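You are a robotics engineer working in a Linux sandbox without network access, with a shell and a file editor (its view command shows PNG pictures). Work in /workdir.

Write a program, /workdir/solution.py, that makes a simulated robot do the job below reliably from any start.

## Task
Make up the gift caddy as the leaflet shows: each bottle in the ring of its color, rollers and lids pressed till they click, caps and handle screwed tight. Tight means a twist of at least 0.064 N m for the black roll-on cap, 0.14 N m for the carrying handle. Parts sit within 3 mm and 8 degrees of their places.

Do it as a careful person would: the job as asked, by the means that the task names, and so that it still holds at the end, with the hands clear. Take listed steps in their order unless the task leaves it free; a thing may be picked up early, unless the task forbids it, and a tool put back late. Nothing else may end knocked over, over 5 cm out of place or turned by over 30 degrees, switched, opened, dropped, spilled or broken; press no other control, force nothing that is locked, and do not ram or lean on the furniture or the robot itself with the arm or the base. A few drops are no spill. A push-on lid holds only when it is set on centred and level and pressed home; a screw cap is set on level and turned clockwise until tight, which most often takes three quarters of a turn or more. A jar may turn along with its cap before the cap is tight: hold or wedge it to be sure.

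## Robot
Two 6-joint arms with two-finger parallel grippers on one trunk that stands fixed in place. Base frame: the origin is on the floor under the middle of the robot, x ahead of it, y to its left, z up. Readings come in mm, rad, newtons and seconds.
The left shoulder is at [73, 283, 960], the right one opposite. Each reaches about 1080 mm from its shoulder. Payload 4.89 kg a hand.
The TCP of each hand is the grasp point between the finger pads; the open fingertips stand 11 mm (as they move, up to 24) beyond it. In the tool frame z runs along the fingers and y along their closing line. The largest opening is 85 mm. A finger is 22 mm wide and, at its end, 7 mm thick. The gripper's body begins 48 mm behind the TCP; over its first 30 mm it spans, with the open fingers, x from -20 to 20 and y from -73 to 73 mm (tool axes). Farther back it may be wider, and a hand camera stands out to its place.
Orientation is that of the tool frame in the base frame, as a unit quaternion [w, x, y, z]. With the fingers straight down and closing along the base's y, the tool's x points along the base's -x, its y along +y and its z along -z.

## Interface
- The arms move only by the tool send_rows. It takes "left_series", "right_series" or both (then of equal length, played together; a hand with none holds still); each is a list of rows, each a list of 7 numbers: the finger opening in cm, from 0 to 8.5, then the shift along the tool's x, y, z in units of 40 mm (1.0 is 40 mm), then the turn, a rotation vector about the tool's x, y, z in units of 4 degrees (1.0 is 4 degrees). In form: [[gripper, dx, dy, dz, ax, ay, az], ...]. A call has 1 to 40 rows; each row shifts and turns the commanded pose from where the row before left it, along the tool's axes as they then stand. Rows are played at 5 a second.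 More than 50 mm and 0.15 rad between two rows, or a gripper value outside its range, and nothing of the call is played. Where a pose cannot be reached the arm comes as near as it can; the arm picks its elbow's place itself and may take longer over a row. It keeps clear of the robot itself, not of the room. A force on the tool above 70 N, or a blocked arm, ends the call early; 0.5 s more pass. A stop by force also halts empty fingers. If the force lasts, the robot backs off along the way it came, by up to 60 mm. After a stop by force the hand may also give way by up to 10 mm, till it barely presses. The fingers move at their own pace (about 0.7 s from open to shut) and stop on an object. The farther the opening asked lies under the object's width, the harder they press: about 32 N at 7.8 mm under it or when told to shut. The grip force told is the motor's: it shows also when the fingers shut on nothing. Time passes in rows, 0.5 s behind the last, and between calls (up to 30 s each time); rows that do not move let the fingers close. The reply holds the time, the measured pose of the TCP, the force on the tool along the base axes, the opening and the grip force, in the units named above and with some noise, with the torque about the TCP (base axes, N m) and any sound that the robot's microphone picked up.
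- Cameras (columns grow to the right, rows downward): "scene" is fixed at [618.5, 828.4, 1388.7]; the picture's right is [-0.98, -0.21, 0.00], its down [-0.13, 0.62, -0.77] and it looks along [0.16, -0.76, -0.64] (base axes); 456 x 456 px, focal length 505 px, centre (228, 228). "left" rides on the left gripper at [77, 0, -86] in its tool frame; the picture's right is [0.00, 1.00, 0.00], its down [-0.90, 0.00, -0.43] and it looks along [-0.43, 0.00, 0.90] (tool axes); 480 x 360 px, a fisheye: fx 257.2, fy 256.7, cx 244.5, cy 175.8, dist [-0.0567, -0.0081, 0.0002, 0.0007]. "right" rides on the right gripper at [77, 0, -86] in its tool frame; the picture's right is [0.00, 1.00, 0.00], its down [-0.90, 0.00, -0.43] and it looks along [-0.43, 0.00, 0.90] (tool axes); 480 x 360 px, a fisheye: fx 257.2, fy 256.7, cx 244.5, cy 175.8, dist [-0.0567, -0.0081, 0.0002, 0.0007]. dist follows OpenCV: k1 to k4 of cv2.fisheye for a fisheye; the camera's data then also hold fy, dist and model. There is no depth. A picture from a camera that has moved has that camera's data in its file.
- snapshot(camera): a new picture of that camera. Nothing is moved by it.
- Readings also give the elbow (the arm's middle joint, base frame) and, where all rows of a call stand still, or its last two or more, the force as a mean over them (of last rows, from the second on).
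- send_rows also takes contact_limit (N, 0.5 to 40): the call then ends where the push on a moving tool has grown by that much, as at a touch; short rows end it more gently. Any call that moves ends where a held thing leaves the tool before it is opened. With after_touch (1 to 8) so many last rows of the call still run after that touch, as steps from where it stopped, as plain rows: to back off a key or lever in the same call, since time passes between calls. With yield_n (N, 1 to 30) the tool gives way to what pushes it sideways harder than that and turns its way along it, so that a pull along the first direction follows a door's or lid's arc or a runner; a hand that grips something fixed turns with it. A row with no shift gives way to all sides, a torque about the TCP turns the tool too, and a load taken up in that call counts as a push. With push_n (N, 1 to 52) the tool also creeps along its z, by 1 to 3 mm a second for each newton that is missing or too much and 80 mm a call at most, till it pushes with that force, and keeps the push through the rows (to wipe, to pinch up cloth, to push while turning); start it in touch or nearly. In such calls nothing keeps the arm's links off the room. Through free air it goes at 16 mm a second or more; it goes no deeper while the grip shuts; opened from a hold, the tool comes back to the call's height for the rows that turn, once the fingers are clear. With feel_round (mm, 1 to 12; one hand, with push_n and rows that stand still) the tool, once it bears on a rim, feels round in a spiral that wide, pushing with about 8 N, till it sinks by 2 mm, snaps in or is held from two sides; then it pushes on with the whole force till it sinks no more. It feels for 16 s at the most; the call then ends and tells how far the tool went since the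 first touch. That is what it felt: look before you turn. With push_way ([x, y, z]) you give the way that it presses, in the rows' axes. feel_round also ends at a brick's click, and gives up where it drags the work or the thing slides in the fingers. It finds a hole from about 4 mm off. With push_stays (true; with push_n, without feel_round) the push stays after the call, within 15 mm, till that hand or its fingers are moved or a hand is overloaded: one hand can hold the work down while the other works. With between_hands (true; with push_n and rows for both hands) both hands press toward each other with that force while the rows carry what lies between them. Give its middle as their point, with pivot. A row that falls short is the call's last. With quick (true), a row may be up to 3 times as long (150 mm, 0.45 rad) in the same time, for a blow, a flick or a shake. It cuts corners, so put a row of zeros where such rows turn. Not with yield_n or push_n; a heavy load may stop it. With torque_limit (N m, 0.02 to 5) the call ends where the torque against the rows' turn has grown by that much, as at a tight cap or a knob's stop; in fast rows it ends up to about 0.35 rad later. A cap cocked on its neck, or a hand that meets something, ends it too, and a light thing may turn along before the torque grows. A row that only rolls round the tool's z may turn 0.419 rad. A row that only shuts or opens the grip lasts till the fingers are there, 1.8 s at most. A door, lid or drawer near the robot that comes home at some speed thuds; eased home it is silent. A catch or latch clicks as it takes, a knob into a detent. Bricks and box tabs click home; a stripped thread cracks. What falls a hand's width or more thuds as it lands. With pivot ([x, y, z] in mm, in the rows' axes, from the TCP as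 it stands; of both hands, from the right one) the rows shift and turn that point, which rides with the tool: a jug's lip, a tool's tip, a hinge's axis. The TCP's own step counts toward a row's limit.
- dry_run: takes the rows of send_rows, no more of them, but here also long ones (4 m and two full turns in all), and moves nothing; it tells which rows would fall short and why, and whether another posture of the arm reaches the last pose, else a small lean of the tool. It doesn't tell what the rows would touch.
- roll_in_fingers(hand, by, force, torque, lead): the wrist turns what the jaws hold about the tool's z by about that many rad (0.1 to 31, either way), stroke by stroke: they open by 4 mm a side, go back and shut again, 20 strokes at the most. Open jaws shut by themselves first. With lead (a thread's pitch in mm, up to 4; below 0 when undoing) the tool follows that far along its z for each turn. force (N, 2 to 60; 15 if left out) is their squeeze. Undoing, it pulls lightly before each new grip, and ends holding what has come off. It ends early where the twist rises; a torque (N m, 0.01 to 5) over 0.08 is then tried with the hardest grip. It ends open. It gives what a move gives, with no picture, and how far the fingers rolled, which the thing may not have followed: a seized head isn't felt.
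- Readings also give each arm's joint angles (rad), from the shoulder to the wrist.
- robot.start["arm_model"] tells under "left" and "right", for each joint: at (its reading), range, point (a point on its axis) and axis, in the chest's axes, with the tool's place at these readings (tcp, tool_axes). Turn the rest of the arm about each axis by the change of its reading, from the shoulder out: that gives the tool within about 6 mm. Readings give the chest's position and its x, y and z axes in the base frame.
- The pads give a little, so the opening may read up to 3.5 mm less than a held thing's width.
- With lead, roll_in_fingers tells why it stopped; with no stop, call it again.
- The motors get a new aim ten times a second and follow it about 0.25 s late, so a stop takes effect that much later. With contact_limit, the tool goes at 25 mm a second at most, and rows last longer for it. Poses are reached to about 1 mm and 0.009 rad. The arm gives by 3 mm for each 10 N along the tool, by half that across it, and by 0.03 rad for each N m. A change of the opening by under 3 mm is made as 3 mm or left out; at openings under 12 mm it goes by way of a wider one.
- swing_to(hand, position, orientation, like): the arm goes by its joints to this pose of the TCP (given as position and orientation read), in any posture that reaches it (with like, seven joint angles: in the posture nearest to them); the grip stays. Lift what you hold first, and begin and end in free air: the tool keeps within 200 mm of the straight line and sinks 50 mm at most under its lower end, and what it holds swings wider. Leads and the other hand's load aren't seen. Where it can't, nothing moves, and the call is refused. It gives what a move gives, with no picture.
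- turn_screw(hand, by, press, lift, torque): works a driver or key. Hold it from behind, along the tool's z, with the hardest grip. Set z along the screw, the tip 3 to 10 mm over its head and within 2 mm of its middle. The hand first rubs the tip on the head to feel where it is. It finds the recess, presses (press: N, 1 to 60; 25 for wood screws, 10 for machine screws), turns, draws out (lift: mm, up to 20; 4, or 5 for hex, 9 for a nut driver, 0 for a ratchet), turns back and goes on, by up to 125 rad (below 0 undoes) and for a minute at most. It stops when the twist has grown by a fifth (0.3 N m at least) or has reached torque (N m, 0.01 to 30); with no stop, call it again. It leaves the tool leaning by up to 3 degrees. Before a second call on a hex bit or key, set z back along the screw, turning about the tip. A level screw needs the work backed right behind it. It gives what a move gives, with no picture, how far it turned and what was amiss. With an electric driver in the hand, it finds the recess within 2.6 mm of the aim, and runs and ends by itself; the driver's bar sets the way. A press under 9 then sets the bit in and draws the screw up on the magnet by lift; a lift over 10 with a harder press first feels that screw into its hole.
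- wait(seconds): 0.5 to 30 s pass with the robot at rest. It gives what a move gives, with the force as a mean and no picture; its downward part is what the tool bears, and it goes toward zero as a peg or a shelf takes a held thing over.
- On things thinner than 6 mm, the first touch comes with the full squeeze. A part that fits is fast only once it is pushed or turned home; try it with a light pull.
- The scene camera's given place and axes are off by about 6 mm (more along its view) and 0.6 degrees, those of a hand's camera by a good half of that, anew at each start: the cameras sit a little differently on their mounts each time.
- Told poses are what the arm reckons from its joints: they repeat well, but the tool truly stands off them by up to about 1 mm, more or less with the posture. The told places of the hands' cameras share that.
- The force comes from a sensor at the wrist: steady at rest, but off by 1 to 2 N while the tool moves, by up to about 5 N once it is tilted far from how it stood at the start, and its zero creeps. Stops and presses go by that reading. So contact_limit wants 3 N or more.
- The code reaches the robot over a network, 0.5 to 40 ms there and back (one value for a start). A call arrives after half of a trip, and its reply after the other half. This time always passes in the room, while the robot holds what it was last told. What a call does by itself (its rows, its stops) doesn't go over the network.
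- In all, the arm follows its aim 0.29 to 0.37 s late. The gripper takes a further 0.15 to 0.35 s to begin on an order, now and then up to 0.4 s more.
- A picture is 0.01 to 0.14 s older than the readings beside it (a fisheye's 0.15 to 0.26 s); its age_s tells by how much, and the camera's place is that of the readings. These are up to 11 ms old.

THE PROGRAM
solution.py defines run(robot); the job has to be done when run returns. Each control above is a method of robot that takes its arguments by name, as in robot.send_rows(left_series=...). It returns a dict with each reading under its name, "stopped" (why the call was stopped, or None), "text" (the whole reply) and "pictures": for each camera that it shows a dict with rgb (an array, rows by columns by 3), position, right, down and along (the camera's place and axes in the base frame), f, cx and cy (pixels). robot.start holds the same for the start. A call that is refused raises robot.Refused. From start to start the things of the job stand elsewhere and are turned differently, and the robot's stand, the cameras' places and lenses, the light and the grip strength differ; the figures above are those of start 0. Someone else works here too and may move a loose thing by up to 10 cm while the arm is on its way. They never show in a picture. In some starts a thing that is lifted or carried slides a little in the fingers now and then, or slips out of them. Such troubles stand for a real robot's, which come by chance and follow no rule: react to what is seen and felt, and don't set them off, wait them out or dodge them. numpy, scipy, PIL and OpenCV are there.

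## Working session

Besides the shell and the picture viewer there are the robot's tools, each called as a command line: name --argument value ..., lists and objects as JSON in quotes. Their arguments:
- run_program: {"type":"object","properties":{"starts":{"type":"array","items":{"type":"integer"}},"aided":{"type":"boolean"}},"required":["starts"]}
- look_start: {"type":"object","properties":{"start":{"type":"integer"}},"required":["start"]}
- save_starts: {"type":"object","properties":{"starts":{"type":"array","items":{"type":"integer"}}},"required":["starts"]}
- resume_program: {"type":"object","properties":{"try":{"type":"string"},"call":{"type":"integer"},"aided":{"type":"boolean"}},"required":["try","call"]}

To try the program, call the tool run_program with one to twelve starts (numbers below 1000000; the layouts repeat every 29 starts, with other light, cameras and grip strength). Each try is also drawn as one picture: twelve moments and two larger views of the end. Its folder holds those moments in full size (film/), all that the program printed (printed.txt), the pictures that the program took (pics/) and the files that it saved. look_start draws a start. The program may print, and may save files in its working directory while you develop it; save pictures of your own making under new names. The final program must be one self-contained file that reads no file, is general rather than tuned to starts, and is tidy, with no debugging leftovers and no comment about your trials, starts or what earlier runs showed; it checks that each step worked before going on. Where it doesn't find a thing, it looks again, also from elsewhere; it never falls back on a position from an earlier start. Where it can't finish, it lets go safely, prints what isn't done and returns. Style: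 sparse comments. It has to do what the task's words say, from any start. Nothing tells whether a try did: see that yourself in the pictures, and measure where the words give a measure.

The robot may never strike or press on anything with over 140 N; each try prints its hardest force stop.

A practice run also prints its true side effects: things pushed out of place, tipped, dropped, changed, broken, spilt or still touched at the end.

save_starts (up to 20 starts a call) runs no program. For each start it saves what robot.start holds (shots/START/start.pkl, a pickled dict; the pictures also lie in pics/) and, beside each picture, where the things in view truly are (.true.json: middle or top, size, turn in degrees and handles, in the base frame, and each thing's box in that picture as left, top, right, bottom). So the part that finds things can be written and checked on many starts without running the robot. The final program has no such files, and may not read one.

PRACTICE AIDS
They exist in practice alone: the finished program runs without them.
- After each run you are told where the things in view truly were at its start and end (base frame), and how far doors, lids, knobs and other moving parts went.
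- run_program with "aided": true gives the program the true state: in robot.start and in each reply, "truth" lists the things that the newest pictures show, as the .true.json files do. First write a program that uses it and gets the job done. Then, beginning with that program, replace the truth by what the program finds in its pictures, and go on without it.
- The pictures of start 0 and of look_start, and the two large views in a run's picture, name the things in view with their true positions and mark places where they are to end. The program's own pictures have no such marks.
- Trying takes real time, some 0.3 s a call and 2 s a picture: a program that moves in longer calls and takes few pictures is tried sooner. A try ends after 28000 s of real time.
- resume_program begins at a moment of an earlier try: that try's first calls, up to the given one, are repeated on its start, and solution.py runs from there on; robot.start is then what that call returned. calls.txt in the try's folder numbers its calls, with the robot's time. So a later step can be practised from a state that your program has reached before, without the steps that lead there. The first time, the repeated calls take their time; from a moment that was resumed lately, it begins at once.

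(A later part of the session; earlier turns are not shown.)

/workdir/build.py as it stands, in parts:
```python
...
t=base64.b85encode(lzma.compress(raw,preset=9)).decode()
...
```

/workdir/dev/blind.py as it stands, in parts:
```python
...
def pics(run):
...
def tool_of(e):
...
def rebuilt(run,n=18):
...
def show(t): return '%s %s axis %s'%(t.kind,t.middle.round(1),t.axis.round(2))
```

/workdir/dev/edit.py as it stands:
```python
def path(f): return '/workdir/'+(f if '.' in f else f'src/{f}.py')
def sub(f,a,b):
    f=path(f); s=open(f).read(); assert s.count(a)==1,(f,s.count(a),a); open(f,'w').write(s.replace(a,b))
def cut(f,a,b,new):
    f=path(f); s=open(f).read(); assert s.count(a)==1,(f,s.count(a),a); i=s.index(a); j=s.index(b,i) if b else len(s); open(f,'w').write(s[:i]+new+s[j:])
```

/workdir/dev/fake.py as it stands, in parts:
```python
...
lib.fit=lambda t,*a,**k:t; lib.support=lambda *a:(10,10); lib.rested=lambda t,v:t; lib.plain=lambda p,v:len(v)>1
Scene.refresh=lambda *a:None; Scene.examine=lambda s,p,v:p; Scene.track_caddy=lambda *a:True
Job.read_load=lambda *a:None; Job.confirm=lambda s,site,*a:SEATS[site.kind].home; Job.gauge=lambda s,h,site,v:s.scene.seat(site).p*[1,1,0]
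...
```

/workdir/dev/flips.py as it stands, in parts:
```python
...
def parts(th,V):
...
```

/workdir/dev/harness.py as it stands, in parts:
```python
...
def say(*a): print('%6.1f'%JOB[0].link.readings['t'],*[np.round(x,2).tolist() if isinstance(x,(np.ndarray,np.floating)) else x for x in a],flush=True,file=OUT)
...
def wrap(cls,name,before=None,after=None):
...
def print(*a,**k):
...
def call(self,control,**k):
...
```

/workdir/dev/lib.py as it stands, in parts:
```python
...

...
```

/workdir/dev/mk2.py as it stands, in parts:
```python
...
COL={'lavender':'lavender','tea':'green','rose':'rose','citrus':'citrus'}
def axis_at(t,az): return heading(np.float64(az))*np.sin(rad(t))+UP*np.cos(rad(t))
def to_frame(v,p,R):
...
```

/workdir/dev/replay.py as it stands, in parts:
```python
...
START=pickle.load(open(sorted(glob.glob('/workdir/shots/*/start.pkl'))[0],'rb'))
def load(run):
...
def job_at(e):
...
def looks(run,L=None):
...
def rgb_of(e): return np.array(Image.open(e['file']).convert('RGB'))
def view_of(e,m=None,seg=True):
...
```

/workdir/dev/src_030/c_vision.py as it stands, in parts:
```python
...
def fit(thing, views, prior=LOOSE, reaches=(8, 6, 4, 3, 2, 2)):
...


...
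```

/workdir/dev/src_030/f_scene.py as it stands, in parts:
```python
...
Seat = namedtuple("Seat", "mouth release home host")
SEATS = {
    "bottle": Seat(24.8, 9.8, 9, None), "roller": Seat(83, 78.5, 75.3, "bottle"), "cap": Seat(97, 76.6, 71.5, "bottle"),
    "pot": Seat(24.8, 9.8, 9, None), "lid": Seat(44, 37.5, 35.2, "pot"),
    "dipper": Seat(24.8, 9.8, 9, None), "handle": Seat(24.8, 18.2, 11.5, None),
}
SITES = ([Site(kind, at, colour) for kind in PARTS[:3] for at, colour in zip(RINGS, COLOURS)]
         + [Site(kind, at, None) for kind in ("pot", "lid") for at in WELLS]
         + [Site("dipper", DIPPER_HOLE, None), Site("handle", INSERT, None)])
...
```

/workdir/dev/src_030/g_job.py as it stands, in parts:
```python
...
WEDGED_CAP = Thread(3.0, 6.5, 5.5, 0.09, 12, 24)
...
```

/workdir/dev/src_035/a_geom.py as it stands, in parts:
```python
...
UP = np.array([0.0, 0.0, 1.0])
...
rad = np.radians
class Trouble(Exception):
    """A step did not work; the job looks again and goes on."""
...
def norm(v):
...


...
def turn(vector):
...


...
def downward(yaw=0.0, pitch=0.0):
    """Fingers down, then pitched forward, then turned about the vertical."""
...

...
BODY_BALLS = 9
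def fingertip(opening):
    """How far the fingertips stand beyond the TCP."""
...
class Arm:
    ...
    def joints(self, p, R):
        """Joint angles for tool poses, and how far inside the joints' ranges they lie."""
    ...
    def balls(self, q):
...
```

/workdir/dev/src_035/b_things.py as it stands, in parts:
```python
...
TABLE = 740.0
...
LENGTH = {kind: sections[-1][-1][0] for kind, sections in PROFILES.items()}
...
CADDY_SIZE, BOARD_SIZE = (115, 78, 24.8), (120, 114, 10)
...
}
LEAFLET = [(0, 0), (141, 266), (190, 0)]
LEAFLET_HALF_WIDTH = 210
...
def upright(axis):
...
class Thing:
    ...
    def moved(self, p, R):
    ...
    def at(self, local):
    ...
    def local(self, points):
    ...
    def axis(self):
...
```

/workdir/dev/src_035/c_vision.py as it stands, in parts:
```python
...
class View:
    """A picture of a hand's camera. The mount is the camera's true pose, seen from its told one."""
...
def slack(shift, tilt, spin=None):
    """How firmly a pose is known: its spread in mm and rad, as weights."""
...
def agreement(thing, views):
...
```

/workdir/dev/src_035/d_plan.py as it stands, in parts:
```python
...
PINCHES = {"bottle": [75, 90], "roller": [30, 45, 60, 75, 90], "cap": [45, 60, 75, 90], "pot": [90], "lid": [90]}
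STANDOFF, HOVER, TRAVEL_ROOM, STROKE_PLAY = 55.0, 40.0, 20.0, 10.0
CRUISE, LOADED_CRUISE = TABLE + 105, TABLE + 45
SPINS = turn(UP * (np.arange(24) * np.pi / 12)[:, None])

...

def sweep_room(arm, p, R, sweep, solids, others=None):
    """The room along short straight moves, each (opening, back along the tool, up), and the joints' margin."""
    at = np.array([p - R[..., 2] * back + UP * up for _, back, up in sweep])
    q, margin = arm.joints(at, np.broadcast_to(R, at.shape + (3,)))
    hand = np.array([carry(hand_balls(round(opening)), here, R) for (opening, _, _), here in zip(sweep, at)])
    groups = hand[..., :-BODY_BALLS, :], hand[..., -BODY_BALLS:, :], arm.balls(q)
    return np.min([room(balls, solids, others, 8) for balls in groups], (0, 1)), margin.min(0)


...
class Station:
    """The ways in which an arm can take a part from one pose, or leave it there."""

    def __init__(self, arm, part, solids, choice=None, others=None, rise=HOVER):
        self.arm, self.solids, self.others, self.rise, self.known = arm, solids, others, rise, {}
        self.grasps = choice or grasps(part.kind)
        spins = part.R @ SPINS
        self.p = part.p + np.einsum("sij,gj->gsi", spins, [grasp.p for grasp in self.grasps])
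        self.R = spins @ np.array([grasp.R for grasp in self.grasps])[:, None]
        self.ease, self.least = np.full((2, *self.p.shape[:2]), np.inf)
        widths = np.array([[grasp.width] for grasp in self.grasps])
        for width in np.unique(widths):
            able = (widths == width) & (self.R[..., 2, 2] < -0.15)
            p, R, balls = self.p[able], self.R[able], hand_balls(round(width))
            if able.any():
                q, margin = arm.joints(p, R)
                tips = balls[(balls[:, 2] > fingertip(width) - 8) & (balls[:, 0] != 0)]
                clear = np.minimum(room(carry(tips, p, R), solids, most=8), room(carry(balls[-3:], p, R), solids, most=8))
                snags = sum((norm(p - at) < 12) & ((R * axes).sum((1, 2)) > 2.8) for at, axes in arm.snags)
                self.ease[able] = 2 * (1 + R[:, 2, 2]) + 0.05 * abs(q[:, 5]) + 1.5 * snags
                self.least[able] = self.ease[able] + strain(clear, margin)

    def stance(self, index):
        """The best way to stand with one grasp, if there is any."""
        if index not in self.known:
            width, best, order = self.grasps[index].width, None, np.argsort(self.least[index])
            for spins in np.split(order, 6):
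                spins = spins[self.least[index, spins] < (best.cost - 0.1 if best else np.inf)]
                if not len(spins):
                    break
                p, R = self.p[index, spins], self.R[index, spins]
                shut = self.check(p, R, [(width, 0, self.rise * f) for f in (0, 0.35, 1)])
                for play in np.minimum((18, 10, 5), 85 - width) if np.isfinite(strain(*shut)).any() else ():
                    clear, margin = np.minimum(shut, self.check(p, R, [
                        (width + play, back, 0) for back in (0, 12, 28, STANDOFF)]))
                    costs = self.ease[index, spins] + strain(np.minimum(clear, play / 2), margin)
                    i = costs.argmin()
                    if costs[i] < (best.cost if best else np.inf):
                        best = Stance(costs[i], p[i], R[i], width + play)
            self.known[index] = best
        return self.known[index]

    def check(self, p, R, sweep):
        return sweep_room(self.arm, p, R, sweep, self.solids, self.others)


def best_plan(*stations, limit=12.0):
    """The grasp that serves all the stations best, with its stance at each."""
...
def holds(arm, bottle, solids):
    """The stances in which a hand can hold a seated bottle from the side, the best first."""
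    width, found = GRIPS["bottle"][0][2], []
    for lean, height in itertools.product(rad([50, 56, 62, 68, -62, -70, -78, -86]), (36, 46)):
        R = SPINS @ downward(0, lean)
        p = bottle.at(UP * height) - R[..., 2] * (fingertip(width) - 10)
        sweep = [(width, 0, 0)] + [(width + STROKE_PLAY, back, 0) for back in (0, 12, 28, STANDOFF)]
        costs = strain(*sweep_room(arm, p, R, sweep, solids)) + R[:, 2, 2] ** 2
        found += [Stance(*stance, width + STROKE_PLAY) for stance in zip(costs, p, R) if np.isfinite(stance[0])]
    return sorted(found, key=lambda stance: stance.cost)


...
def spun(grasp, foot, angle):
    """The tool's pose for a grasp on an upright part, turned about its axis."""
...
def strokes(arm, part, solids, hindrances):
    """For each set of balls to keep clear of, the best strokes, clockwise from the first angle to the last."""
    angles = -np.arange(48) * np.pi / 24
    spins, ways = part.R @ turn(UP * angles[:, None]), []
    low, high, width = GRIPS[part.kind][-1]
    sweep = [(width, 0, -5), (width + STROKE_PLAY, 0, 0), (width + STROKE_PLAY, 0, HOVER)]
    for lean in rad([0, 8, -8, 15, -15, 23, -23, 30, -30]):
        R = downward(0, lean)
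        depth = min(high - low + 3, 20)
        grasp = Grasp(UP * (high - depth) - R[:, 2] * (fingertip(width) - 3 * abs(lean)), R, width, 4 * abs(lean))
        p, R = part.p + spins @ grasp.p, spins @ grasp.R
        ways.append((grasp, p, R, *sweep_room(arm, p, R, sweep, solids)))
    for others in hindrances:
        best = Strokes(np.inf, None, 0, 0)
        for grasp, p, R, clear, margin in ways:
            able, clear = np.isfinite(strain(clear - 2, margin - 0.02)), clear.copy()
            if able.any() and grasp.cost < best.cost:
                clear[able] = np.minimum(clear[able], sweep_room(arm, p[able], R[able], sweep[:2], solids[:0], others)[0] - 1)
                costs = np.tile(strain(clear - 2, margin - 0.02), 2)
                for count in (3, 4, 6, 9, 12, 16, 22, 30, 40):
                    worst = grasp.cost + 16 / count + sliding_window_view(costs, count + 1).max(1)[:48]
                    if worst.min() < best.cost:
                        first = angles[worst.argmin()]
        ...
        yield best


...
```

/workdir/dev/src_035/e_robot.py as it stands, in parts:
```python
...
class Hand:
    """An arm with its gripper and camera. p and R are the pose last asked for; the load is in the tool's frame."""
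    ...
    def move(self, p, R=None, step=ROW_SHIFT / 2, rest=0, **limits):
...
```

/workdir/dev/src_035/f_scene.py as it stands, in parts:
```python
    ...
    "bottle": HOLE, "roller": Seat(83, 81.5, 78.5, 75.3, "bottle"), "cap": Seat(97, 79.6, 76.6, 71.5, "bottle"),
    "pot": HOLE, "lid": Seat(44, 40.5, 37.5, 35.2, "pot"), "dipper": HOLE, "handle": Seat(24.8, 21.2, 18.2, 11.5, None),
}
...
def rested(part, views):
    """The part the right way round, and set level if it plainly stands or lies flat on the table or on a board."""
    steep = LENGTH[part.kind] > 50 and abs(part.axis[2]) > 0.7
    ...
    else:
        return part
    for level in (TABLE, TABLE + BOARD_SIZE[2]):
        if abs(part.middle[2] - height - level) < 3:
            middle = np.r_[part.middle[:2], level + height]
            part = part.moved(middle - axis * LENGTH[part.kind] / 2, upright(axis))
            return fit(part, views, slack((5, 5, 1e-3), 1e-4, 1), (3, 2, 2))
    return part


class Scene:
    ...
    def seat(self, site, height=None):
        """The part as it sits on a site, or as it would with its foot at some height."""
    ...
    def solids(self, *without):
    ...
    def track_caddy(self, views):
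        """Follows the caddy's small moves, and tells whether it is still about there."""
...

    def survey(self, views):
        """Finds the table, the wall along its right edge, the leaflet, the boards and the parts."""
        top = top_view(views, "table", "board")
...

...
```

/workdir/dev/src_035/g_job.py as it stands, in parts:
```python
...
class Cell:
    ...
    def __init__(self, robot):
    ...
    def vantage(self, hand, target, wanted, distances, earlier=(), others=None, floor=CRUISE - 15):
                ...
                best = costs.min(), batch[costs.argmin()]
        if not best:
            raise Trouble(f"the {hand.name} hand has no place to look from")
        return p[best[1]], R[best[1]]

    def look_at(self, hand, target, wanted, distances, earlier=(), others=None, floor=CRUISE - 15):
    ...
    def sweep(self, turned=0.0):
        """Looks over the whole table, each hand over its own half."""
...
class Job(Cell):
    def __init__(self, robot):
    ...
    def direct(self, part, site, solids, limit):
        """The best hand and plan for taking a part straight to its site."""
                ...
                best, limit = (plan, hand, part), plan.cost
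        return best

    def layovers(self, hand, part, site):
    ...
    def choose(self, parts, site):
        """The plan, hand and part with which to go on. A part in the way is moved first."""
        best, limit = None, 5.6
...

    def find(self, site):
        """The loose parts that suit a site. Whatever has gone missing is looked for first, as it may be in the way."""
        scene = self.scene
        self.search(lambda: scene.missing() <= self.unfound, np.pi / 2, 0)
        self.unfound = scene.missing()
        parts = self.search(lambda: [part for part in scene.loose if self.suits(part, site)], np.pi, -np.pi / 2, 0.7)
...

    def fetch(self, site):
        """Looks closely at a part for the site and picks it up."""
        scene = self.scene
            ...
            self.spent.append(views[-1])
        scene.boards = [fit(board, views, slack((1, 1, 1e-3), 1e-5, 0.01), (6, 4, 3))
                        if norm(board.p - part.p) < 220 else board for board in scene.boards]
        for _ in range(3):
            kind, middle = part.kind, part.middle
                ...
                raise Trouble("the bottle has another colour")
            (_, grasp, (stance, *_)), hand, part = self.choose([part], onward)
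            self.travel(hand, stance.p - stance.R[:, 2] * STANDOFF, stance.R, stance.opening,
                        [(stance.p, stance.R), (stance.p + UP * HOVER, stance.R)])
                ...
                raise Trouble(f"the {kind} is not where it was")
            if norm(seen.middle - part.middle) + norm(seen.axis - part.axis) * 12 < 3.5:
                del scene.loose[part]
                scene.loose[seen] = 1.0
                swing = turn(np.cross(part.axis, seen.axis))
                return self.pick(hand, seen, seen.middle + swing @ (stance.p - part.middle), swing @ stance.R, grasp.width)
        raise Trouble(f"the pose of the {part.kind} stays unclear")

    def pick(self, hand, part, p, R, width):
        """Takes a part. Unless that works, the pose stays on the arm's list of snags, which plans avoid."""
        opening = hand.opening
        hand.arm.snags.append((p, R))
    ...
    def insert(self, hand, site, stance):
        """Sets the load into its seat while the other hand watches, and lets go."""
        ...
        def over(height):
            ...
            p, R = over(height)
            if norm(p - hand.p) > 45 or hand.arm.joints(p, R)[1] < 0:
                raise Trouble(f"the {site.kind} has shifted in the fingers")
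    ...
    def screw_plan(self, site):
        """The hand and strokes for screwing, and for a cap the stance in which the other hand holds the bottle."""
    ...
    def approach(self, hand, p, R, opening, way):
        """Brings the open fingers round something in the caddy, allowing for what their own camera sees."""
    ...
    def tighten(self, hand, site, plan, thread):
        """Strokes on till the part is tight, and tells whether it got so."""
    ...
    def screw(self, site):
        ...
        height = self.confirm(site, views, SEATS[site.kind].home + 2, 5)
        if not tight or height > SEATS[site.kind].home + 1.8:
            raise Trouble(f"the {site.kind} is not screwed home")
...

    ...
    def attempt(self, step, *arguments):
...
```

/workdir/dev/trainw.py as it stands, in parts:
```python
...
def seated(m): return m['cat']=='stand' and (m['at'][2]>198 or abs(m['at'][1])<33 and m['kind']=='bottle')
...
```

```bash
cd /workdir/dev; export OPENBLAS_NUM_THREADS=1; python - <<'E'
from edit import *
# arm berth
sub('d_plan','STANDOFF, HOVER, TRAVEL_ROOM, STROKE_PLAY = 55.0, 40.0, 20.0, 10.0','STANDOFF, HOVER, TRAVEL_ROOM, STROKE_PLAY = 55.0, 40.0, 20.0, 10.0\n# The force sensor does not feel the links, so they get more room than the hand.\nLINK_BERTH = 16.0')
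sub('d_plan','def sweep_room(arm, p, R, sweep, solids, others=None):','def sweep_room(arm, p, R, sweep, solids, others=None, berth=LINK_BERTH):')
sub('d_plan','hand[..., -BODY_BALLS:, :], arm.balls(q)\n','hand[..., -BODY_BALLS:, :], arm.balls(q) + [0, 0, 0, berth]\n')
sub('d_plan','''    def __init__(self, arm, part, solids, choice=None, others=None, rise=HOVER):
        self.arm, self.solids, self.others, self.rise, self.known = arm, solids, others, rise, {}''','''    def __init__(self, arm, part, solids, choice=None, rise=HOVER):
        self.arm, self.solids, self.rise, self.known = arm, solids, rise, {}''')
sub('d_plan','''                shut = self.check(p, R, [(width, 0, self.rise * f) for f in (0, 0.35, 1)])''','''                shut = sweep_room(self.arm, p, R, [(width, 0, self.rise * f) for f in (0, 0.35, 1)], self.solids)''')
sub('d_plan','''                    clear, margin = np.minimum(shut, self.check(p, R, [
                        (width + play, back, 0) for back in (0, 12, 28, STANDOFF)]))
''','''                    sweep = [(width + play, back, 0) for back in (0, 12, 28, STANDOFF)]
                    clear, margin = np.minimum(shut, sweep_room(self.arm, p, R, sweep, self.solids))
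''')
sub('d_plan','''
    def check(self, p, R, sweep):
        return sweep_room(self.arm, p, R, sweep, self.solids, self.others)
''','')
sub('d_plan','''                clear[able] = np.minimum(clear[able], sweep_room(arm, p[able], R[able], sweep[:2], solids[:0], others)[0] - 1)
''','''                apart, _ = sweep_room(arm, p[able], R[able], sweep[:2], solids[:0], others, berth=0)
                clear[able] = np.minimum(clear[able], apart - 1)
''')
# shallower holds
sub('d_plan','''    for lean, height in itertools.product(rad([50, 56, 62, 68, -62, -70, -78, -86]), (36, 46)):
        R = SPINS @ downward(0, lean)
        p = bottle.at(UP * height) - R[..., 2] * (fingertip(width) - 10)
''','''    for lean, height, short in itertools.product(rad([50, 56, 62, 68, -62, -70, -78, -86]), (28, 36, 46), (0, 6)):
        R = SPINS @ downward(0, lean)
        p = bottle.at(UP * height) - R[..., 2] * (fingertip(width) - 10 + short)
''')
sub('d_plan','solids)) + R[:, 2, 2] ** 2\n','solids)) + R[:, 2, 2] ** 2 + short / 10 + 0.5 * (height < 30)\n')
# roller in its stand, handle's home
sub('f_scene','''    for level in (TABLE, TABLE + BOARD_SIZE[2]):
        if abs(part.middle[2] - height - level) < 3:
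            middle = np.r_[part.middle[:2], level + height]
            part = part.moved(middle - axis * LENGTH[part.kind] / 2, upright(axis))
            return fit(part, views, slack((5, 5, 1e-3), 1e-4, 1), (3, 2, 2))
    return part
''','''    levels = TABLE + height + np.array([0, BOARD_SIZE[2]] + [ROLLER_PERCH] * (part.kind == "roller" and int(axis[2] > 0.5)))
    level = levels[abs(levels - part.middle[2]).argmin()]
    if abs(level - part.middle[2]) > 3:
        return part
    part = part.moved(np.r_[part.middle[:2], level] - axis * LENGTH[part.kind] / 2, upright(axis))
    return fit(part, views, slack((5, 5, 1e-3), 1e-4, 1), (3, 2, 2))
''')
sub('f_scene','if it plainly stands or lies flat on the table or on a board.','if it plainly stands or lies flat on the table, a board or a stand.')
sub('b_things','LEAFLET = [','ROLLER_PERCH = 14\nLEAFLET = [')
sub('f_scene','"handle": Seat(24.8, 21.2, 18.2, 11.5, None)','"handle": Seat(24.8, 21.2, 18.2, 12.2, None)')
sub('g_job','height > SEATS[site.kind].home + 1.8','height > SEATS[site.kind].home + 2')
# boards that have been moved
sub('f_scene','''    def survey(self, views):
''','''    def track_boards(self, point, views):
        """Follows the boards near a point. If one has been moved, so has what lies on it."""
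        for i, board in enumerate(self.boards):
            if norm(board.p - point) > 220:
                continue
            self.boards[i] = fit(board, views, slack((1, 1, 1e-3), 1e-5, 0.01), (6, 4, 3))
            if agreement(board, views) < 0.25:
                tries = [fit(board.moved(board.p + [x, y, 0], board.R), views, slack((50, 50, 1e-3), 1e-5, 0.5),
                             (40, 30, 20, 14, 10, 6, 4, 3)) for x, y in itertools.product((-60, 0, 60), repeat=2)]
                best = max(tries, key=lambda thing: agreement(thing, views))
                if agreement(best, views) > 0.55:
                    self.boards[i] = best
                    for part in self.loose:
                        if (abs(board.local(part.middle)) < BOARD_SIZE)[:2].all():
                            part.p, part.R = best.at(board.local(part.p)), best.R @ board.R.T @ part.R

    def survey(self, views):
''')
sub('f_scene','self.boards[i] = fit(board, views, slack((1, 1, 1e-3), 1e-5, 0.01), (6, 4, 3))\n            if agreement(board, views) < 0.25:','if agreement(fit(board, views, slack((1, 1, 1e-3), 1e-5, 0.01), (6, 4, 3)), views) < 0.25:')
sub('g_job','''        scene.boards = [fit(board, views, slack((1, 1, 1e-3), 1e-5, 0.01), (6, 4, 3))
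                        if norm(board.p - part.p) < 220 else board for board in scene.boards]
''','''        scene.track_boards(part.p, views)
''')
# a close look before giving up on a grasp
sub('g_job','''        """The plan, hand and part with which to go on. A part in the way is moved first."""''','''        """The plan, hand and part with which to go on, if any. A part in the way is moved first."""''')
sub('g_job','''        if not best:
            raise Trouble(f"no grasp reaches the {parts[0].kind}")
        return best
''','''        return best
''')
sub('g_job','''        scene = self.scene
        _, hand, part = self.choose(self.find(site), site)
''','''        scene, parts = self.scene, self.find(site)
        part = parts[self.steps[site] % len(parts)]
        _, hand, part = self.choose(parts, site) or (None, self.hands[int(part.p[1] < 0)], part)
''')
sub('g_job','''            (_, grasp, (stance, *_)), hand, part = self.choose([part], onward)
''','''            if not (choice := self.choose([part], onward)):
                raise Trouble(f"no grasp reaches the {kind}")
            (_, grasp, (stance, *_)), hand, part = choice
''')
sub('g_job','''            if norm(seen.middle - part.middle) + norm(seen.axis - part.axis) * 12 < 3.5:
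                del scene.loose[part]
                scene.loose[seen] = 1.0
                swing = turn(np.cross(part.axis, seen.axis))
                return self.pick(hand, seen, seen.middle + swing @ (stance.p - part.middle), swing @ stance.R, grasp.width)
''','''            swing = turn(np.cross(part.axis, seen.axis))
            p, R = seen.middle + swing @ (stance.p - part.middle), swing @ stance.R
            if norm(seen.middle - part.middle) + norm(seen.axis - part.axis) * 12 < 3.5 and self.roomy(hand, p, R, part):
                del scene.loose[part]
                scene.loose[seen] = 1.0
                return self.pick(hand, seen, p, R, grasp.width)
''')
sub('g_job','''    def fetch(self, site):
''','''    def roomy(self, hand, p, R, *without):
        """Whether a corrected pose still has about the room and the reach that its plan had."""
        clear, margin = sweep_room(hand.arm, p, R, [(min(hand.width, 85), 0, 0)], self.scene.solids(*without))
        return clear > -5 and margin > 0

    def fetch(self, site):
''')
sub('g_job','''            if norm(p - hand.p) > 45 or hand.arm.joints(p, R)[1] < 0:''','''            if norm(p - hand.p) > 45 or hand.arm.joints(p, R)[1] < 0 or not self.roomy(hand, *over(seat.release)):''')
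E
grep -n "def roomy" -A4 ../src/g_job.py; sed -i 's/^Scene.refresh=lambda \*a:None;/Scene.refresh=Scene.track_boards=lambda *a:None;/' fake.py; cat fake.out | grep calls | head -40
```

```text
242:    def roomy(self, hand, p, R, *without):
243-        """Whether a corrected pose still has about the room and the reach that its plan had."""
244-        clear, margin = sweep_room(hand.arm, p, R, [(min(hand.width, 85), 0, 0)], self.scene.solids(*without))
245-        return clear > -5 and margin > 0
246-
58 calls 493 sim 1062 cpu 31 layovers ['roller'] detours 21 0
59 calls 597 sim 1282 cpu 77 layovers ['bottle', 'bottle', 'bottle', 'roller', 'roller'] detours 17 0
60 calls 427 sim 927 cpu 106 layovers ['roller', 'roller'] detours 22 0
61 calls 497 sim 1072 cpu 49 layovers ['bottle', 'roller'] detours 22 0
62 calls 535 sim 1178 cpu 38 layovers ['bottle'] detours 23 0
63 calls 469 sim 1039 cpu 44 layovers ['roller'] detours 20 0
64 calls 621 sim 1352 cpu 81 layovers ['bottle', 'bottle', 'bottle', 'bottle', 'handle'] detours 25 0
65 calls 559 sim 1199 cpu 48 layovers ['bottle', 'bottle'] detours 23 0
66 calls 465 sim 1001 cpu 100 layovers ['bottle', 'bottle', 'roller', 'roller'] detours 12 0
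67 calls 450 sim 1013 cpu 42 layovers ['roller'] detours 17 0
68 calls 475 sim 1035 cpu 41 layovers ['roller'] detours 23 0
69 calls 525 sim 1164 cpu 76 layovers ['bottle', 'bottle', 'bottle', 'handle'] detours 24 1
70 calls 500 sim 1122 cpu 27 layovers [] detours 22 0
71 calls 557 sim 1209 cpu 59 layovers ['handle'] detours 25 0
72 calls 488 sim 1042 cpu 58 layovers ['bottle', 'roller'] detours 20 0
73 calls 807 sim 1644 cpu 406 layovers ['bottle', 'bottle', 'bottle', 'bottle', 'bottle', 'bottle', 'bottle', 'bottle', 'bottle', 'bottle', 'bottle', 'bottle', 'bottle', 'bottle', 'bottle', 'bottle', 'bottle', 'bottle', 'bottle', 'bottle', 'bottle', 'bottle', 'bottle', 'bottle', 'bottle', 'bottle', 'bottle', 'bottle'] detours 14 0
74 calls 444 sim 1007 cpu 87 layovers ['bottle', 'roller', 'roller', 'handle'] detours 25 0
75 calls 482 sim 1036 cpu 37 layovers ['roller'] detours 15 0
76 calls 426 sim 929 cpu 70 layovers ['bottle', 'roller', 'roller'] detours 23 0
77 calls 374 sim 837 cpu 85 layovers ['roller', 'roller', 'roller'] detours 19 0
78 calls 419 sim 913 cpu 68 layovers ['bottle', 'roller', 'roller'] detours 18 0
79 calls 408 sim 886 cpu 52 layovers ['roller', 'roller'] detours 16 0
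80 calls 425 sim 921 cpu 65 layovers ['bottle', 'roller', 'roller'] detours 17 0
81 calls 671 sim 1410 cpu 199 layovers ['bottle', 'bottle', 'bottle', 'bottle', 'bottle', 'bottle', 'bottle', 'bottle', 'bottle', 'bottle', 'bottle', 'bottle', 'bottle', 'bottle', 'bottle'] detours 25 1
82 calls 561 sim 1211 cpu 45 layovers ['bottle', 'bottle'] detours 20 0
83 calls 493 sim 1080 cpu 45 layovers ['bottle', 'roller'] detours 16 0
84 calls 494 sim 1049 cpu 50 layovers ['roller'] detours 16 0
85 calls 468 sim 1036 cpu 50 layovers ['bottle', 'roller'] detours 18 0
```

```bash
cd /workdir/dev; export OPENBLAS_NUM_THREADS=1; python - <<'E'
from edit import *
sub('f_scene','''    levels = TABLE + height + np.array([0, BOARD_SIZE[2]] + [ROLLER_PERCH] * (part.kind == "roller" and int(axis[2] > 0.5)))
''','''    perches = [ROLLER_PERCH] if part.kind == "roller" and axis[2] > 0.5 else []
    levels = TABLE + height + np.array([0, BOARD_SIZE[2], *perches])
''')
E
ls fits | tr '\n' ' '; (python fake.py $(seq 58 2 86) > /tmp/fa.txt 2>&1 & python fake.py $(seq 59 2 86) > /tmp/fb.txt 2>&1 &) ; sleep 570; cat /tmp/fa.txt /tmp/fb.txt | grep -v "made up" | cut -c1-200
```

```text
58.pkl 59.pkl 60.pkl 61.pkl 62.pkl 63.pkl 64.pkl 65.pkl 66.pkl 67.pkl 68.pkl 69.pkl 70.pkl 71.pkl 72.pkl 73.pkl 74.pkl 75.pkl 76.pkl 77.pkl 78.pkl 79.pkl 80.pkl 81.pkl 82.pkl 83.pkl 84.pkl 85.pkl 58 calls 559 sim 1204 cpu 52 layovers rh strokes 2.1 2.1 1.2 1.2 5.2 detours 3 0
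60 calls 561 sim 1198 cpu 43 layovers rr strokes 5.2 1.6 1.6 1.2 5.2 detours 4 0
62 calls 544 sim 1149 cpu 37 layovers b strokes 2.1 3.9 3.9 1.2 5.2 detours 3 0
64 calls 581 sim 1254 cpu 58 layovers bbh strokes 1.2 2.1 2.1 5.2 5.2 detours 3 0
66 calls 579 sim 1240 cpu 74 layovers brr strokes 5.2 2.1 1.6 1.2 5.2 detours 4 0
68 calls 556 sim 1183 cpu 55 layovers rh strokes 2.1 1.6 2.1 1.2 5.2 detours 2 0
70 calls 531 sim 1151 cpu 21 layovers  strokes 2.1 2.1 2.1 5.2 5.2 detours 5 0
72 calls 568 sim 1215 cpu 50 layovers br strokes 5.2 2.1 2.1 3.9 5.2 detours 5 0
74 calls 573 sim 1232 cpu 71 layovers brh strokes 1.6 1.6 1.6 1.2 5.2 detours 4 0
76 calls 575 sim 1229 cpu 76 layovers brr strokes 1.6 1.6 1.6 1.6 5.2 detours 6 1
59 calls 591 sim 1283 cpu 77 layovers bbrr strokes 2.1 2.1 2.1 2.1 5.2 detours 7 0
61 calls 562 sim 1215 cpu 54 layovers br strokes 5.2 2.1 2.1 1.6 5.2 detours 5 0
63 calls 553 sim 1222 cpu 43 layovers r strokes 2.1 5.2 2.1 5.2 5.2 detours 8 0
65 calls 563 sim 1211 cpu 47 layovers bb strokes 5.2 2.1 2.1 1.6 5.2 detours 4 0
67 calls 546 sim 1192 cpu 43 layovers r strokes 2.1 2.1 1.6 5.2 5.2 detours 5 0
69 calls 595 sim 1267 cpu 77 layovers bbrh strokes 1.6 1.6 0.8 1.6 5.2 detours 4 0
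71 calls 554 sim 1207 cpu 38 layovers h strokes 3.9 5.2 5.2 2.1 5.2 detours 3 0
73 calls 596 sim 1288 cpu 85 layovers bbrr strokes 1.2 0.8 1.6 1.6 5.2 detours 3 0
75 calls 554 sim 1178 cpu 39 layovers r strokes 1.6 5.2 5.2 5.2 5.2 detours 2 0
```

```bash
cd /workdir/dev; while pgrep -f "fake.py" >/dev/null; do sleep 5; done; tail -n +21 /tmp/fa.txt | grep -v "made up" | cut -c1-200; tail -n +19 /tmp/fb.txt | grep -v "made up" | cut -c1-200; cat /tmp/fa.txt /tmp/fb.txt | grep -c "made up"
```

```text
78 calls 588 sim 1234 cpu 88 layovers brrh strokes 2.1 1.6 1.6 1.2 5.2 detours 3 0
80 calls 565 sim 1176 cpu 62 layovers br strokes 3.9 1.6 0.8 0.8 5.2 detours 3 0
82 calls 561 sim 1208 cpu 43 layovers bb strokes 2.1 5.2 2.1 1.6 5.2 detours 3 0
84 calls 574 sim 1265 cpu 60 layovers rh strokes 2.1 5.2 5.2 3.9 5.2 detours 6 0
Traceback (most recent call last):
  File "/workdir/dev/fake.py", line 66, in <module>
    t=time.time(); PD.clear(); SP.clear(); TR.clear(); DT.clear(); j=setup(int(st)); j.work(); j.finish()
                                                                     ~~~~~^^^^^^^^^
  File "/workdir/dev/fake.py", line 36, in setup
    F=pickle.load(open(f'/workdir/dev/fits/{start}.pkl','rb')); T=[Thing(*a) for a in F['things']]; tb=F['table']
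                  ~~~~^^^^^^^^^^^^^^^^^^^^^^^^^^^^^^^^^^^^^^^
FileNotFoundError: [Errno 2] No such file or directory: '/workdir/dev/fits/86.pkl'
77 calls 579 sim 1248 cpu 76 layovers rrr strokes 2.1 2.1 2.1 5.2 5.2 detours 5 0
79 calls 573 sim 1219 cpu 77 layovers rrc strokes 1.6 1.6 1.6 1.6 5.2 detours 4 0
81 calls 582 sim 1258 cpu 60 layovers bbr strokes 1.2 1.6 0.8 1.6 5.2 detours 3 0
83 calls 562 sim 1203 cpu 50 layovers br strokes 2.1 3.9 3.9 1.2 5.2 detours 4 0
85 calls 563 sim 1229 cpu 52 layovers br strokes 1.6 2.1 1.6 5.2 5.2 detours 4 0
28
```

```bash
cd /workdir/dev; export OPENBLAS_NUM_THREADS=1; python - <<'E'
import sys,time; sys.path.insert(0,'/workdir/dev')
from blind import *
j,E,V=rebuilt('035_start150'); s=j.scene
r=min(s.loose,key=lambda t:norm(t.middle-[733,141,765])); print(show(r))
for x in SITES[:4]: s.seated[x]=np.r_[x.at,9]
for dz in(0,-.5,-1,-2):
    q=r.moved(r.p+UP*dz,r.R); print(dz,[(pl:=best_plan(Station(h.arm,q,s.solids(r)))) and round(float(pl.cost),1) for h in j.hands],(c:=j.direct(q,SITES[7],s.solids(r),5.6)) and c[0].cost)
m=pickle.load(open('m160.pkl','rb')); E=pics('035_start160')
for pair in((89,90),(99,100),(126,127),(74,75),(51,52)):
    j=job_at(dict(state={},model=m)); s=j.scene; M={h.name:h.mount for h in j.hands}; V=[View(dict(E[i],rgb=rgb_of(E[i])),M[E[i]['hand']]) for i in pair]
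    r=min(s.loose,key=lambda t:norm(t.middle-[752,207,758])); t=time.time(); s.track_boards(r.p,V); print(pair,s.boards[0].p.round(1),show(r),'%.2f'%agreement(r,V),'%.1fs'%(time.time()-t))
# false alarms over the logged fetches
n=0
for run in sorted(os.listdir('/workdir/runs')):
    if not run.startswith('034') or int(run[-3:])>141: continue
    L=load(run); looks(run,L); recent=[]
    for e in L:
        if e['event']=='advance': recent=[]
        if e['event']=='look' and e['tag']=='fetch': recent.append(e)
        if len(recent)==2 and e is recent[-1]:
            j=job_at(e); s=j.scene; V=[view_of(x) for x in recent]; old=[b.p.copy() for b in s.boards]; c=e['position']+e['along']*190; s.track_boards(c,V); n+=1
            for b,o in zip(s.boards,old):
                if norm(b.p-o)>2: print(run,round(e['t']),o.round(),b.p.round(),agreement(b,V))
print(n)
E
```

```text
roller [732.4 141.6 765. ] axis [-0. -0.  1.]
0 [2.7, 2.7] 3.296034612580293
-0.5 [3.4, 3.4] 3.962226818146961
-1 [5.0, None] None
-2 [None, None] None
(89, 90) [833.4 214.  740. ] roller [777.9 195.4 758. ] axis [ 0.77 -0.63 -0.  ] 0.90 0.5s
(99, 100) [833.  213.7 740. ] roller [777.6 195.3 758. ] axis [ 0.77 -0.64 -0.  ] 0.85 0.5s
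(126, 127) [833.3 213.9 740. ] roller [777.6 195.8 758. ] axis [ 0.77 -0.64 -0.  ] 0.82 0.5s
(74, 75) [807.8 224.9 740. ] roller [751.9 207.9 758. ] axis [ 0.75 -0.66 -0.  ] 0.88 0.0s
(51, 52) [807.9 225.5 740. ] roller [751.9 207.9 758. ] axis [ 0.75 -0.66 -0.  ] 0.00 0.0s
034_start137 618 [859. 226. 740.] [858. 224. 740.] 0.8081292524273839
034_start140 1001 [808. 225. 740.] [812. 222. 740.] 0.7350608754910845
124
```

```bash
cd /workdir/dev; export OPENBLAS_NUM_THREADS=1; sed -n 1004,1012p ../runs/035_start160/calls.txt; cat > r160.py <<'E'
import sys,base64,lzma
from blind import *
m=pickle.load(open('m160.pkl','rb')); j=job_at(dict(state={},model=m)); s=j.scene; E=pics('035_start160'); M={h.name:h.mount for h in j.hands}
V=lambda i:View(dict(E[i],rgb=rgb_of(E[i])),M[E[i]['hand']])
s.track_boards(s.boards[0].p,[V(89),V(90)]); s.track_caddy([V(251),V(252)])
s.loose={t:1 for t in s.loose if t.kind not in('bottle','roller','cap')}
d=lambda t:(t.kind,t.p,t.R,t.colour)
m.update(caddy=d(s.caddy),boards=[*map(d,s.boards)],loose=[*map(d,s.loose)],seated={tuple(x):np.r_[x.at,SEATS[x.kind].home] for x in SITES[:9]},done=[tuple(x) for x in SITES[:9]])
m['seated'][tuple(SITES[9])]=np.r_[SITES[9].at,76.1]
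st={}
for i in(251,252):
    p,R=tool_of(E[i]); h=E[i]['hand']; st.update({h+'_position':p,h+'_orientation':Rotation.from_matrix(R).as_quat(scalar_first=True),h+'_gripper_width':43.6 if h=='left' else 20.})
def plain(x):
    if isinstance(x,np.ndarray): return ('nd',x.dtype.descr if x.dtype.names else x.dtype.str,x.shape,x.tobytes())
    if isinstance(x,dict): return {k:plain(v) for k,v in x.items()}
    if isinstance(x,(list,tuple)): return type(x)(map(plain,x))
    return x.item() if isinstance(x,np.generic) else x
open('/tmp/res.py','w').write('RESUME=%r\n'%base64.b85encode(lzma.compress(pickle.dumps(plain((m,{k:START[k] for k in('arm_model','chest position')},st))))).decode())
E
python r160.py; cat > /tmp/t.py <<'E'
def TEST(job):
    job.attempt(job.advance,SITES[9])
E
cd ..; python build.py dev/net6.pkl,dev/r3.pkl,dev/w3.pkl dev/harness.py /tmp/res.py /tmp/t.py
```

```text
1004 1931.6 s send_rows
1005 1933.6 s send_rows
1006 1936.5 s send_rows
1007 1938.5 s send_rows
1008 1940.7 s send_rows
1009 1940.7 s snapshot
1010 1940.8 s snapshot
1011 1945.4 s send_rows
1012 1948.0 s send_rows
587222
```

resume_program --try "035_start160" --call 1008 --aided true

```text
start 160: the program ran to its end; ended at 2121 s after 117 calls; force stops 0; side effects: none; picture: runs/036_start160/film.png
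truly, at the start (base frame, mm): caddy block middle [839.0, -55.0, 752.0], turned -93.0 degrees; lavender roll-on bottle middle [980.0, 260.0, 753.0], turned 87.0 degrees; tea tree roll-on bottle middle [752.0, 401.0, 753.0], turned 0.0 degrees; rose roll-on bottle middle [948.0, 212.0, 777.0], turned 44.0 degrees; citrus roll-on bottle middle [981.0, 186.0, 753.0], turned -89.0 degrees; honey balm pot middle [813.0, -250.0, 767.0], turned -90.0 degrees; honey balm pot middle [964.0, -320.0, 757.0], turned 63.0 degrees; honey balm pot middle [785.0, -486.0, 757.0], turned -118.0 degrees; small honey dipper middle [893.0, -275.0, 794.0], turned -90.0 degrees; ball roller middle [767.0, 306.0, 758.0], turned -62.0 degrees; black roll-on cap middle [839.0, 277.0, 765.0], turned -89.0 degrees; ball roller middle [877.0, 370.0, 748.0], turned 145.0 degrees; black roll-on cap middle [803.0, 376.0, 755.0], turned -55.0 degrees; ball roller middle [752.0, 207.0, 758.0], turned 50.0 degrees; black roll-on cap middle [862.0, 223.0, 765.0], turned -42.0 degrees; ball roller middle [810.0, 101.0, 750.0], turned -167.0 degrees
truly, at the end (base frame, mm): caddy block middle [838.0, -55.0, 752.0], turned -93.0 degrees; lavender roll-on bottle middle [889.0, 25.0, 786.0], turned 91.0 degrees; tea tree roll-on bottle middle [885.0, -30.0, 786.0], turned -52.0 degrees; rose roll-on bottle middle [882.0, -85.0, 786.0], turned 10.0 degrees; citrus roll-on bottle middle [880.0, -141.0, 786.0], turned -81.0 degrees; honey balm pot middle [813.0, -250.0, 767.0], turned -90.0 degrees; honey balm pot middle [964.0, -320.0, 757.0], turned 63.0 degrees; honey balm pot middle [785.0, -486.0, 757.0], turned -118.0 degrees; small honey dipper middle [893.0, -275.0, 794.0], turned -90.0 degrees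; black roll-on cap middle [889.0, 25.0, 827.0], turned 72.0 degrees; black roll-on cap middle [803.0, 376.0, 755.0], turned -55.0 degrees; ball roller middle [880.0, -141.0, 826.0], turned 121.0 degrees; black roll-on cap middle [888.0, 213.0, 765.0], turned -40.0 degrees; ball roller middle [882.0, -85.0, 826.0], turned 105.0 degrees; black roll-on cap middle [885.0, -30.0, 827.0], turned -32.0 degrees; gold balm lid middle [735.0, -268.0, 756.0], turned -144.0 degrees
Not done: rose cap, citrus cap, pot, pot, pot, lid, lid, lid, dipper, handle
[]
```

```bash
cd /workdir; cut -c1-170 runs/036_start160/log.txt; cat > /tmp/t.py <<'E'
holds=lambda *a:[]
_wr=Hand.wrench; FF=[]
def wr(s):
    w=_wr(s); FF.append(w[0]); return w
Hand.wrench=wr
wrap(Job,'stroke',lambda *a:FF.clear(),lambda s,b,r,h,*a:say('      F',FF[-4]-FF[0],[(t['name'][:3],t['yaw'],t['centre']) for t in (h.link.call('snapshot',camera='scene').get('truth') or ()) if 'tea' in t['name'] or 'caddy' in t['name']]))
def TEST(job):
    site=SITES[9]; hand,plan,_=job.screw_plan(site); o=plan.grasp.width+STROKE_PLAY
    job.approach(hand,*spun(plan.grasp,job.scene.seat(site).p,plan.first),o,-UP*HOVER)
    say(job.tighten(hand,site,plan,WEDGED_CAP._replace(most=13)))
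    for bearing,wedge in((6.5,5.5),(10,5.5),(10,8),(13,5.5),(13,8),(13,11),(6.5,11),(13,0),(16,8)):
        say('bearing',bearing,'wedge',wedge); job.turned[site]=13
        job.tighten(hand,site,plan,WEDGED_CAP._replace(most=13.5,bearing=bearing,wedge=wedge or 1e-3,tight=.5))
    hand.move(hand.p+UP*HOVER,step=10,rest=2)
E
python build.py dev/net6.pkl,dev/r3.pkl,dev/w3.pkl dev/harness.py /tmp/res.py /tmp/t.py
```

```text
1940.7 -- green cap (-28, 46) real 2248 cpu 2
1940.7  screw right lean 8 stroke 0.8 hold 56
1969.9   stroke 0.0+0.79 twist 0.02 drift -0.03 -2 -2 -3 z 847.9
1980.9   stroke 0.8+0.79 twist 0.01 drift -0.02 -1 -1 -2 z 850.5
1991.7   stroke 1.6+0.79 twist 0.02 drift -0.00 2 -2 -0 z 850.2
2002.7   stroke 2.4+0.79 twist 0.00 drift -0.03 -2 -0 -3 z 850.1
2014.1   stroke 3.1+0.79 twist -0.00 drift 0.00 2 0 0 z 849.3
2024.7   stroke 3.9+0.79 twist 0.02 drift 0.01 1 -2 1 z 846.5
2035.5   stroke 4.7+0.79 twist -0.01 drift 0.01 1 1 1 z 849.1
2046.3   stroke 5.5+0.79 twist 0.01 drift 0.01 3 -1 1 z 848.1
2057.1   stroke 6.3+0.79 twist 0.02 drift -0.02 1 -2 -2 z 847.9
2067.4   stroke 7.1+0.79 twist -0.02 drift -0.01 -1 2 -1 z 845.6
2080.9   stroke 7.9+0.79 twist -0.01 drift -0.01 -0 -0 -1 1 2 -1 1 -1 z 845.5
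2094.2   stroke 8.6+0.79 twist 0.10 drift -0.01 1 -1 3 7 11 10 -10 -1 z 845.5
2103.6   stroke 9.4+0.13 twist 0.41 drift -0.00 43 -41 -0 z 845.7
2110.7  confirm cap [-0.16, -0.04, -1.62] tilt 1.1 agree 0.70 merit 1.27
2121.2 real 2553 cpu 4
588093
```

resume_program --try "035_start160" --call 1008 --aided true

```text
start 160: the program ran to its end; ended at 2291 s after 302 calls; force stops 0; side effects: none; picture: runs/037_start160/film.png
truly, at the start (base frame, mm): caddy block middle [839.0, -55.0, 752.0], turned -93.0 degrees; lavender roll-on bottle middle [980.0, 260.0, 753.0], turned 87.0 degrees; tea tree roll-on bottle middle [752.0, 401.0, 753.0], turned 0.0 degrees; rose roll-on bottle middle [948.0, 212.0, 777.0], turned 44.0 degrees; citrus roll-on bottle middle [981.0, 186.0, 753.0], turned -89.0 degrees; honey balm pot middle [813.0, -250.0, 767.0], turned -90.0 degrees; honey balm pot middle [964.0, -320.0, 757.0], turned 63.0 degrees; honey balm pot middle [785.0, -486.0, 757.0], turned -118.0 degrees; small honey dipper middle [893.0, -275.0, 794.0], turned -90.0 degrees; ball roller middle [767.0, 306.0, 758.0], turned -62.0 degrees; black roll-on cap middle [839.0, 277.0, 765.0], turned -89.0 degrees; ball roller middle [877.0, 370.0, 748.0], turned 145.0 degrees; black roll-on cap middle [803.0, 376.0, 755.0], turned -55.0 degrees; ball roller middle [752.0, 207.0, 758.0], turned 50.0 degrees; black roll-on cap middle [862.0, 223.0, 765.0], turned -42.0 degrees; ball roller middle [810.0, 101.0, 750.0], turned -167.0 degrees
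truly, at the end (base frame, mm): caddy block middle [837.0, -56.0, 752.0], turned -93.0 degrees; lavender roll-on bottle middle [889.0, 24.0, 786.0], turned 91.0 degrees; tea tree roll-on bottle middle [885.0, -32.0, 786.0], turned 61.0 degrees; rose roll-on bottle middle [881.0, -86.0, 786.0], turned 10.0 degrees; citrus roll-on bottle middle [879.0, -142.0, 786.0], turned -81.0 degrees; honey balm pot middle [813.0, -250.0, 767.0], turned -90.0 degrees; honey balm pot middle [964.0, -320.0, 757.0], turned 63.0 degrees; honey balm pot middle [785.0, -486.0, 757.0], turned -118.0 degrees; small honey dipper middle [893.0, -275.0, 794.0], turned -90.0 degrees; black roll-on cap middle [889.0, 24.0, 827.0], turned 72.0 degrees; black roll-on cap middle [803.0, 376.0, 755.0], turned -55.0 degrees; ball roller middle [879.0, -142.0, 826.0], turned 121.0 degrees; black roll-on cap middle [888.0, 213.0, 765.0], turned -40.0 degrees; ball roller middle [881.0, -86.0, 826.0], turned 105.0 degrees; black roll-on cap middle [885.0, -32.0, 827.0], turned 80.0 degrees; gold balm lid middle [735.0, -268.0, 756.0], turned -144.0 degrees
Not done: green cap, rose cap, citrus cap, pot, pot, pot, lid, lid, lid, dipper, handle
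[]
```

```bash
cd /workdir; cut -c1-150 runs/037_start160/log.txt | sed 's/array//g; s/np.float64//g'
```

```text
1940.7  screw right lean 8 stroke 2.1 hold None
1963.3   stroke 0.0+2.09 twist -0.00 drift -0.03 -2 -2 -2 0 -3 z 850.2
1963.3       F [1.3, 3.5, 9.9] [('cad', -93.0, [838.0, -55.0, 752.0]), ('tea', -59.0, [885.0, -31.0, 786.0])]
1978.7   stroke 2.1+2.09 twist 0.01 drift 0.03 5 3 4 -1 3 z 848.2
1978.7       F [1.8, 3.2, 10.4] [('cad', -93.0, [838.0, -55.0, 752.0]), ('tea', -61.0, [886.0, -31.0, 786.0])]
1994.3   stroke 4.2+2.09 twist 0.03 drift -0.01 2 0 3 -3 -1 z 847.8
1994.3       F [3.7, 3.8, 11.4] [('cad', -93.0, [838.0, -55.0, 752.0]), ('tea', -61.0, [885.0, -31.0, 786.0])]
2009.6   stroke 6.3+2.09 twist 0.02 drift 0.00 4 5 2 -2 0 z 846.3
2009.6       F [1.8, 3.4, 10.6] [('cad', -93.0, [838.0, -55.0, 752.0]), ('tea', -62.0, [886.0, -31.0, 786.0])]
2024.8   stroke 8.4+2.09 twist 0.02 drift 0.00 3 6 2 -2 0 z 846.2
2024.8       F [1.8, 4.3, 11.5] [('cad', -93.0, [838.0, -55.0, 752.0]), ('tea', -105.0, [886.0, -31.0, 786.0])]
2041.5   stroke 10.5+2.09 twist 0.02 drift 0.02 11 8 9 9 7 9 -2 2 z 845.8
2041.5       F [2.5, 4.4, 10.7] [('cad', -93.0, [838.0, -55.0, 752.0]), ('tea', 135.0, [886.0, -31.0, 786.0])]
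2065.0   stroke 12.6+2.09 twist 0.01 drift 0.02 7 11 10 11 13 12 7 12 11 9 8 12 7 8 10 13 -1 2 z 846.7
2065.0       F [1.5, 4.2, 12.8] [('cad', -93.0, [838.0, -55.0, 752.0]), ('tea', 15.0, [886.0, -31.0, 786.0])]
2069.7 False
2069.7 bearing 6.5 wedge 5.5
2088.8   stroke 13.0+2.09 twist 0.01 drift -0.01 6 8 7 5 7 4 5 9 10 6 10 2 5 11 9 2 -1 -1 z 845.9
2088.8       F [1.8, 3.3, 11.9] [('cad', -93.0, [838.0, -56.0, 752.0]), ('tea', -102.0, [886.0, -31.0, 786.0])]
2093.7 bearing 10 wedge 5.5
2112.5   stroke 13.0+2.09 twist 0.04 drift 0.01 14 9 10 16 12 11 12 12 9 12 11 9 17 8 8 16 -4 1 z 845.3
2112.5       F [2.7, 2.1, 17.7] [('cad', -93.0, [838.0, -56.0, 752.0]), ('tea', 139.0, [886.0, -31.0, 786.0])]
2117.3 bearing 10 wedge 8
2136.0   stroke 13.0+2.09 twist 0.00 drift 0.01 12 12 15 10 7 13 7 6 11 6 9 13 9 5 16 11 -0 1 z 844.7
2136.0       F [2.5, 4.8, 16.4] [('cad', -93.0, [838.0, -56.0, 752.0]), ('tea', 18.0, [886.0, -31.0, 786.0])]
2140.8 bearing 13 wedge 5.5
2159.5   stroke 13.0+2.09 twist 0.02 drift 0.01 4 6 13 11 7 15 9 7 9 9 7 12 8 6 14 8 -2 1 z 843.8
2159.5       F [2.5, 2.1, 20.2] [('cad', -93.0, [838.0, -56.0, 752.0]), ('tea', -94.0, [885.0, -31.0, 786.0])]
2164.2 bearing 13 wedge 8
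2183.3   stroke 13.0+2.09 twist 0.01 drift 0.01 1 7 12 9 9 8 10 5 9 8 11 11 6 4 12 12 -1 1 z 843.6
2183.3       F [2.8, 5.2, 19.9] [('cad', -93.0, [838.0, -56.0, 752.0]), ('tea', 158.0, [886.0, -31.0, 786.0])]
2188.0 bearing 13 wedge 11
2206.8   stroke 13.0+2.09 twist 0.04 drift -0.02 8 9 8 11 7 6 14 11 4 8 7 5 14 11 6 11 -4 -2 z 843.5
2206.8       F [3.2, 6.0, 18.6] [('cad', -93.0, [837.0, -56.0, 752.0]), ('tea', 51.0, [886.0, -32.0, 786.0])]
2211.5 bearing 6.5 wedge 11
2230.6   stroke 13.0+2.09 twist 0.06 drift -0.01 6 6 6 10 10 6 9 7 4 9 9 4 7 9 6 13 -6 -1 z 845.3
2230.6       F [1.9, 6.4, 12.4] [('cad', -93.0, [837.0, -56.0, 752.0]), ('tea', -62.0, [886.0, -32.0, 786.0])]
2235.5 bearing 13 wedge 0
2255.0   stroke 13.0+2.09 twist 0.02 drift -0.01 8 8 15 7 6 5 3 7 9 8 7 6 8 6 10 10 -2 -1 z 845.4
2255.0       F [-1.6, -2.4, 22.8] [('cad', -93.0, [837.0, -56.0, 752.0]), ('tea', 179.0, [885.0, -30.0, 786.0])]
2259.7 bearing 16 wedge 8
2278.8   stroke 13.0+2.09 twist 0.02 drift 0.01 5 11 15 11 13 13 11 10 11 10 13 14 10 9 12 13 -2 1 z 844.3
2278.8       F [5.3, 2.9, 22.3] [('cad', -93.0, [837.0, -56.0, 752.0]), ('tea', 61.0, [885.0, -32.0, 786.0])]
2290.9 real 530 cpu 1
```

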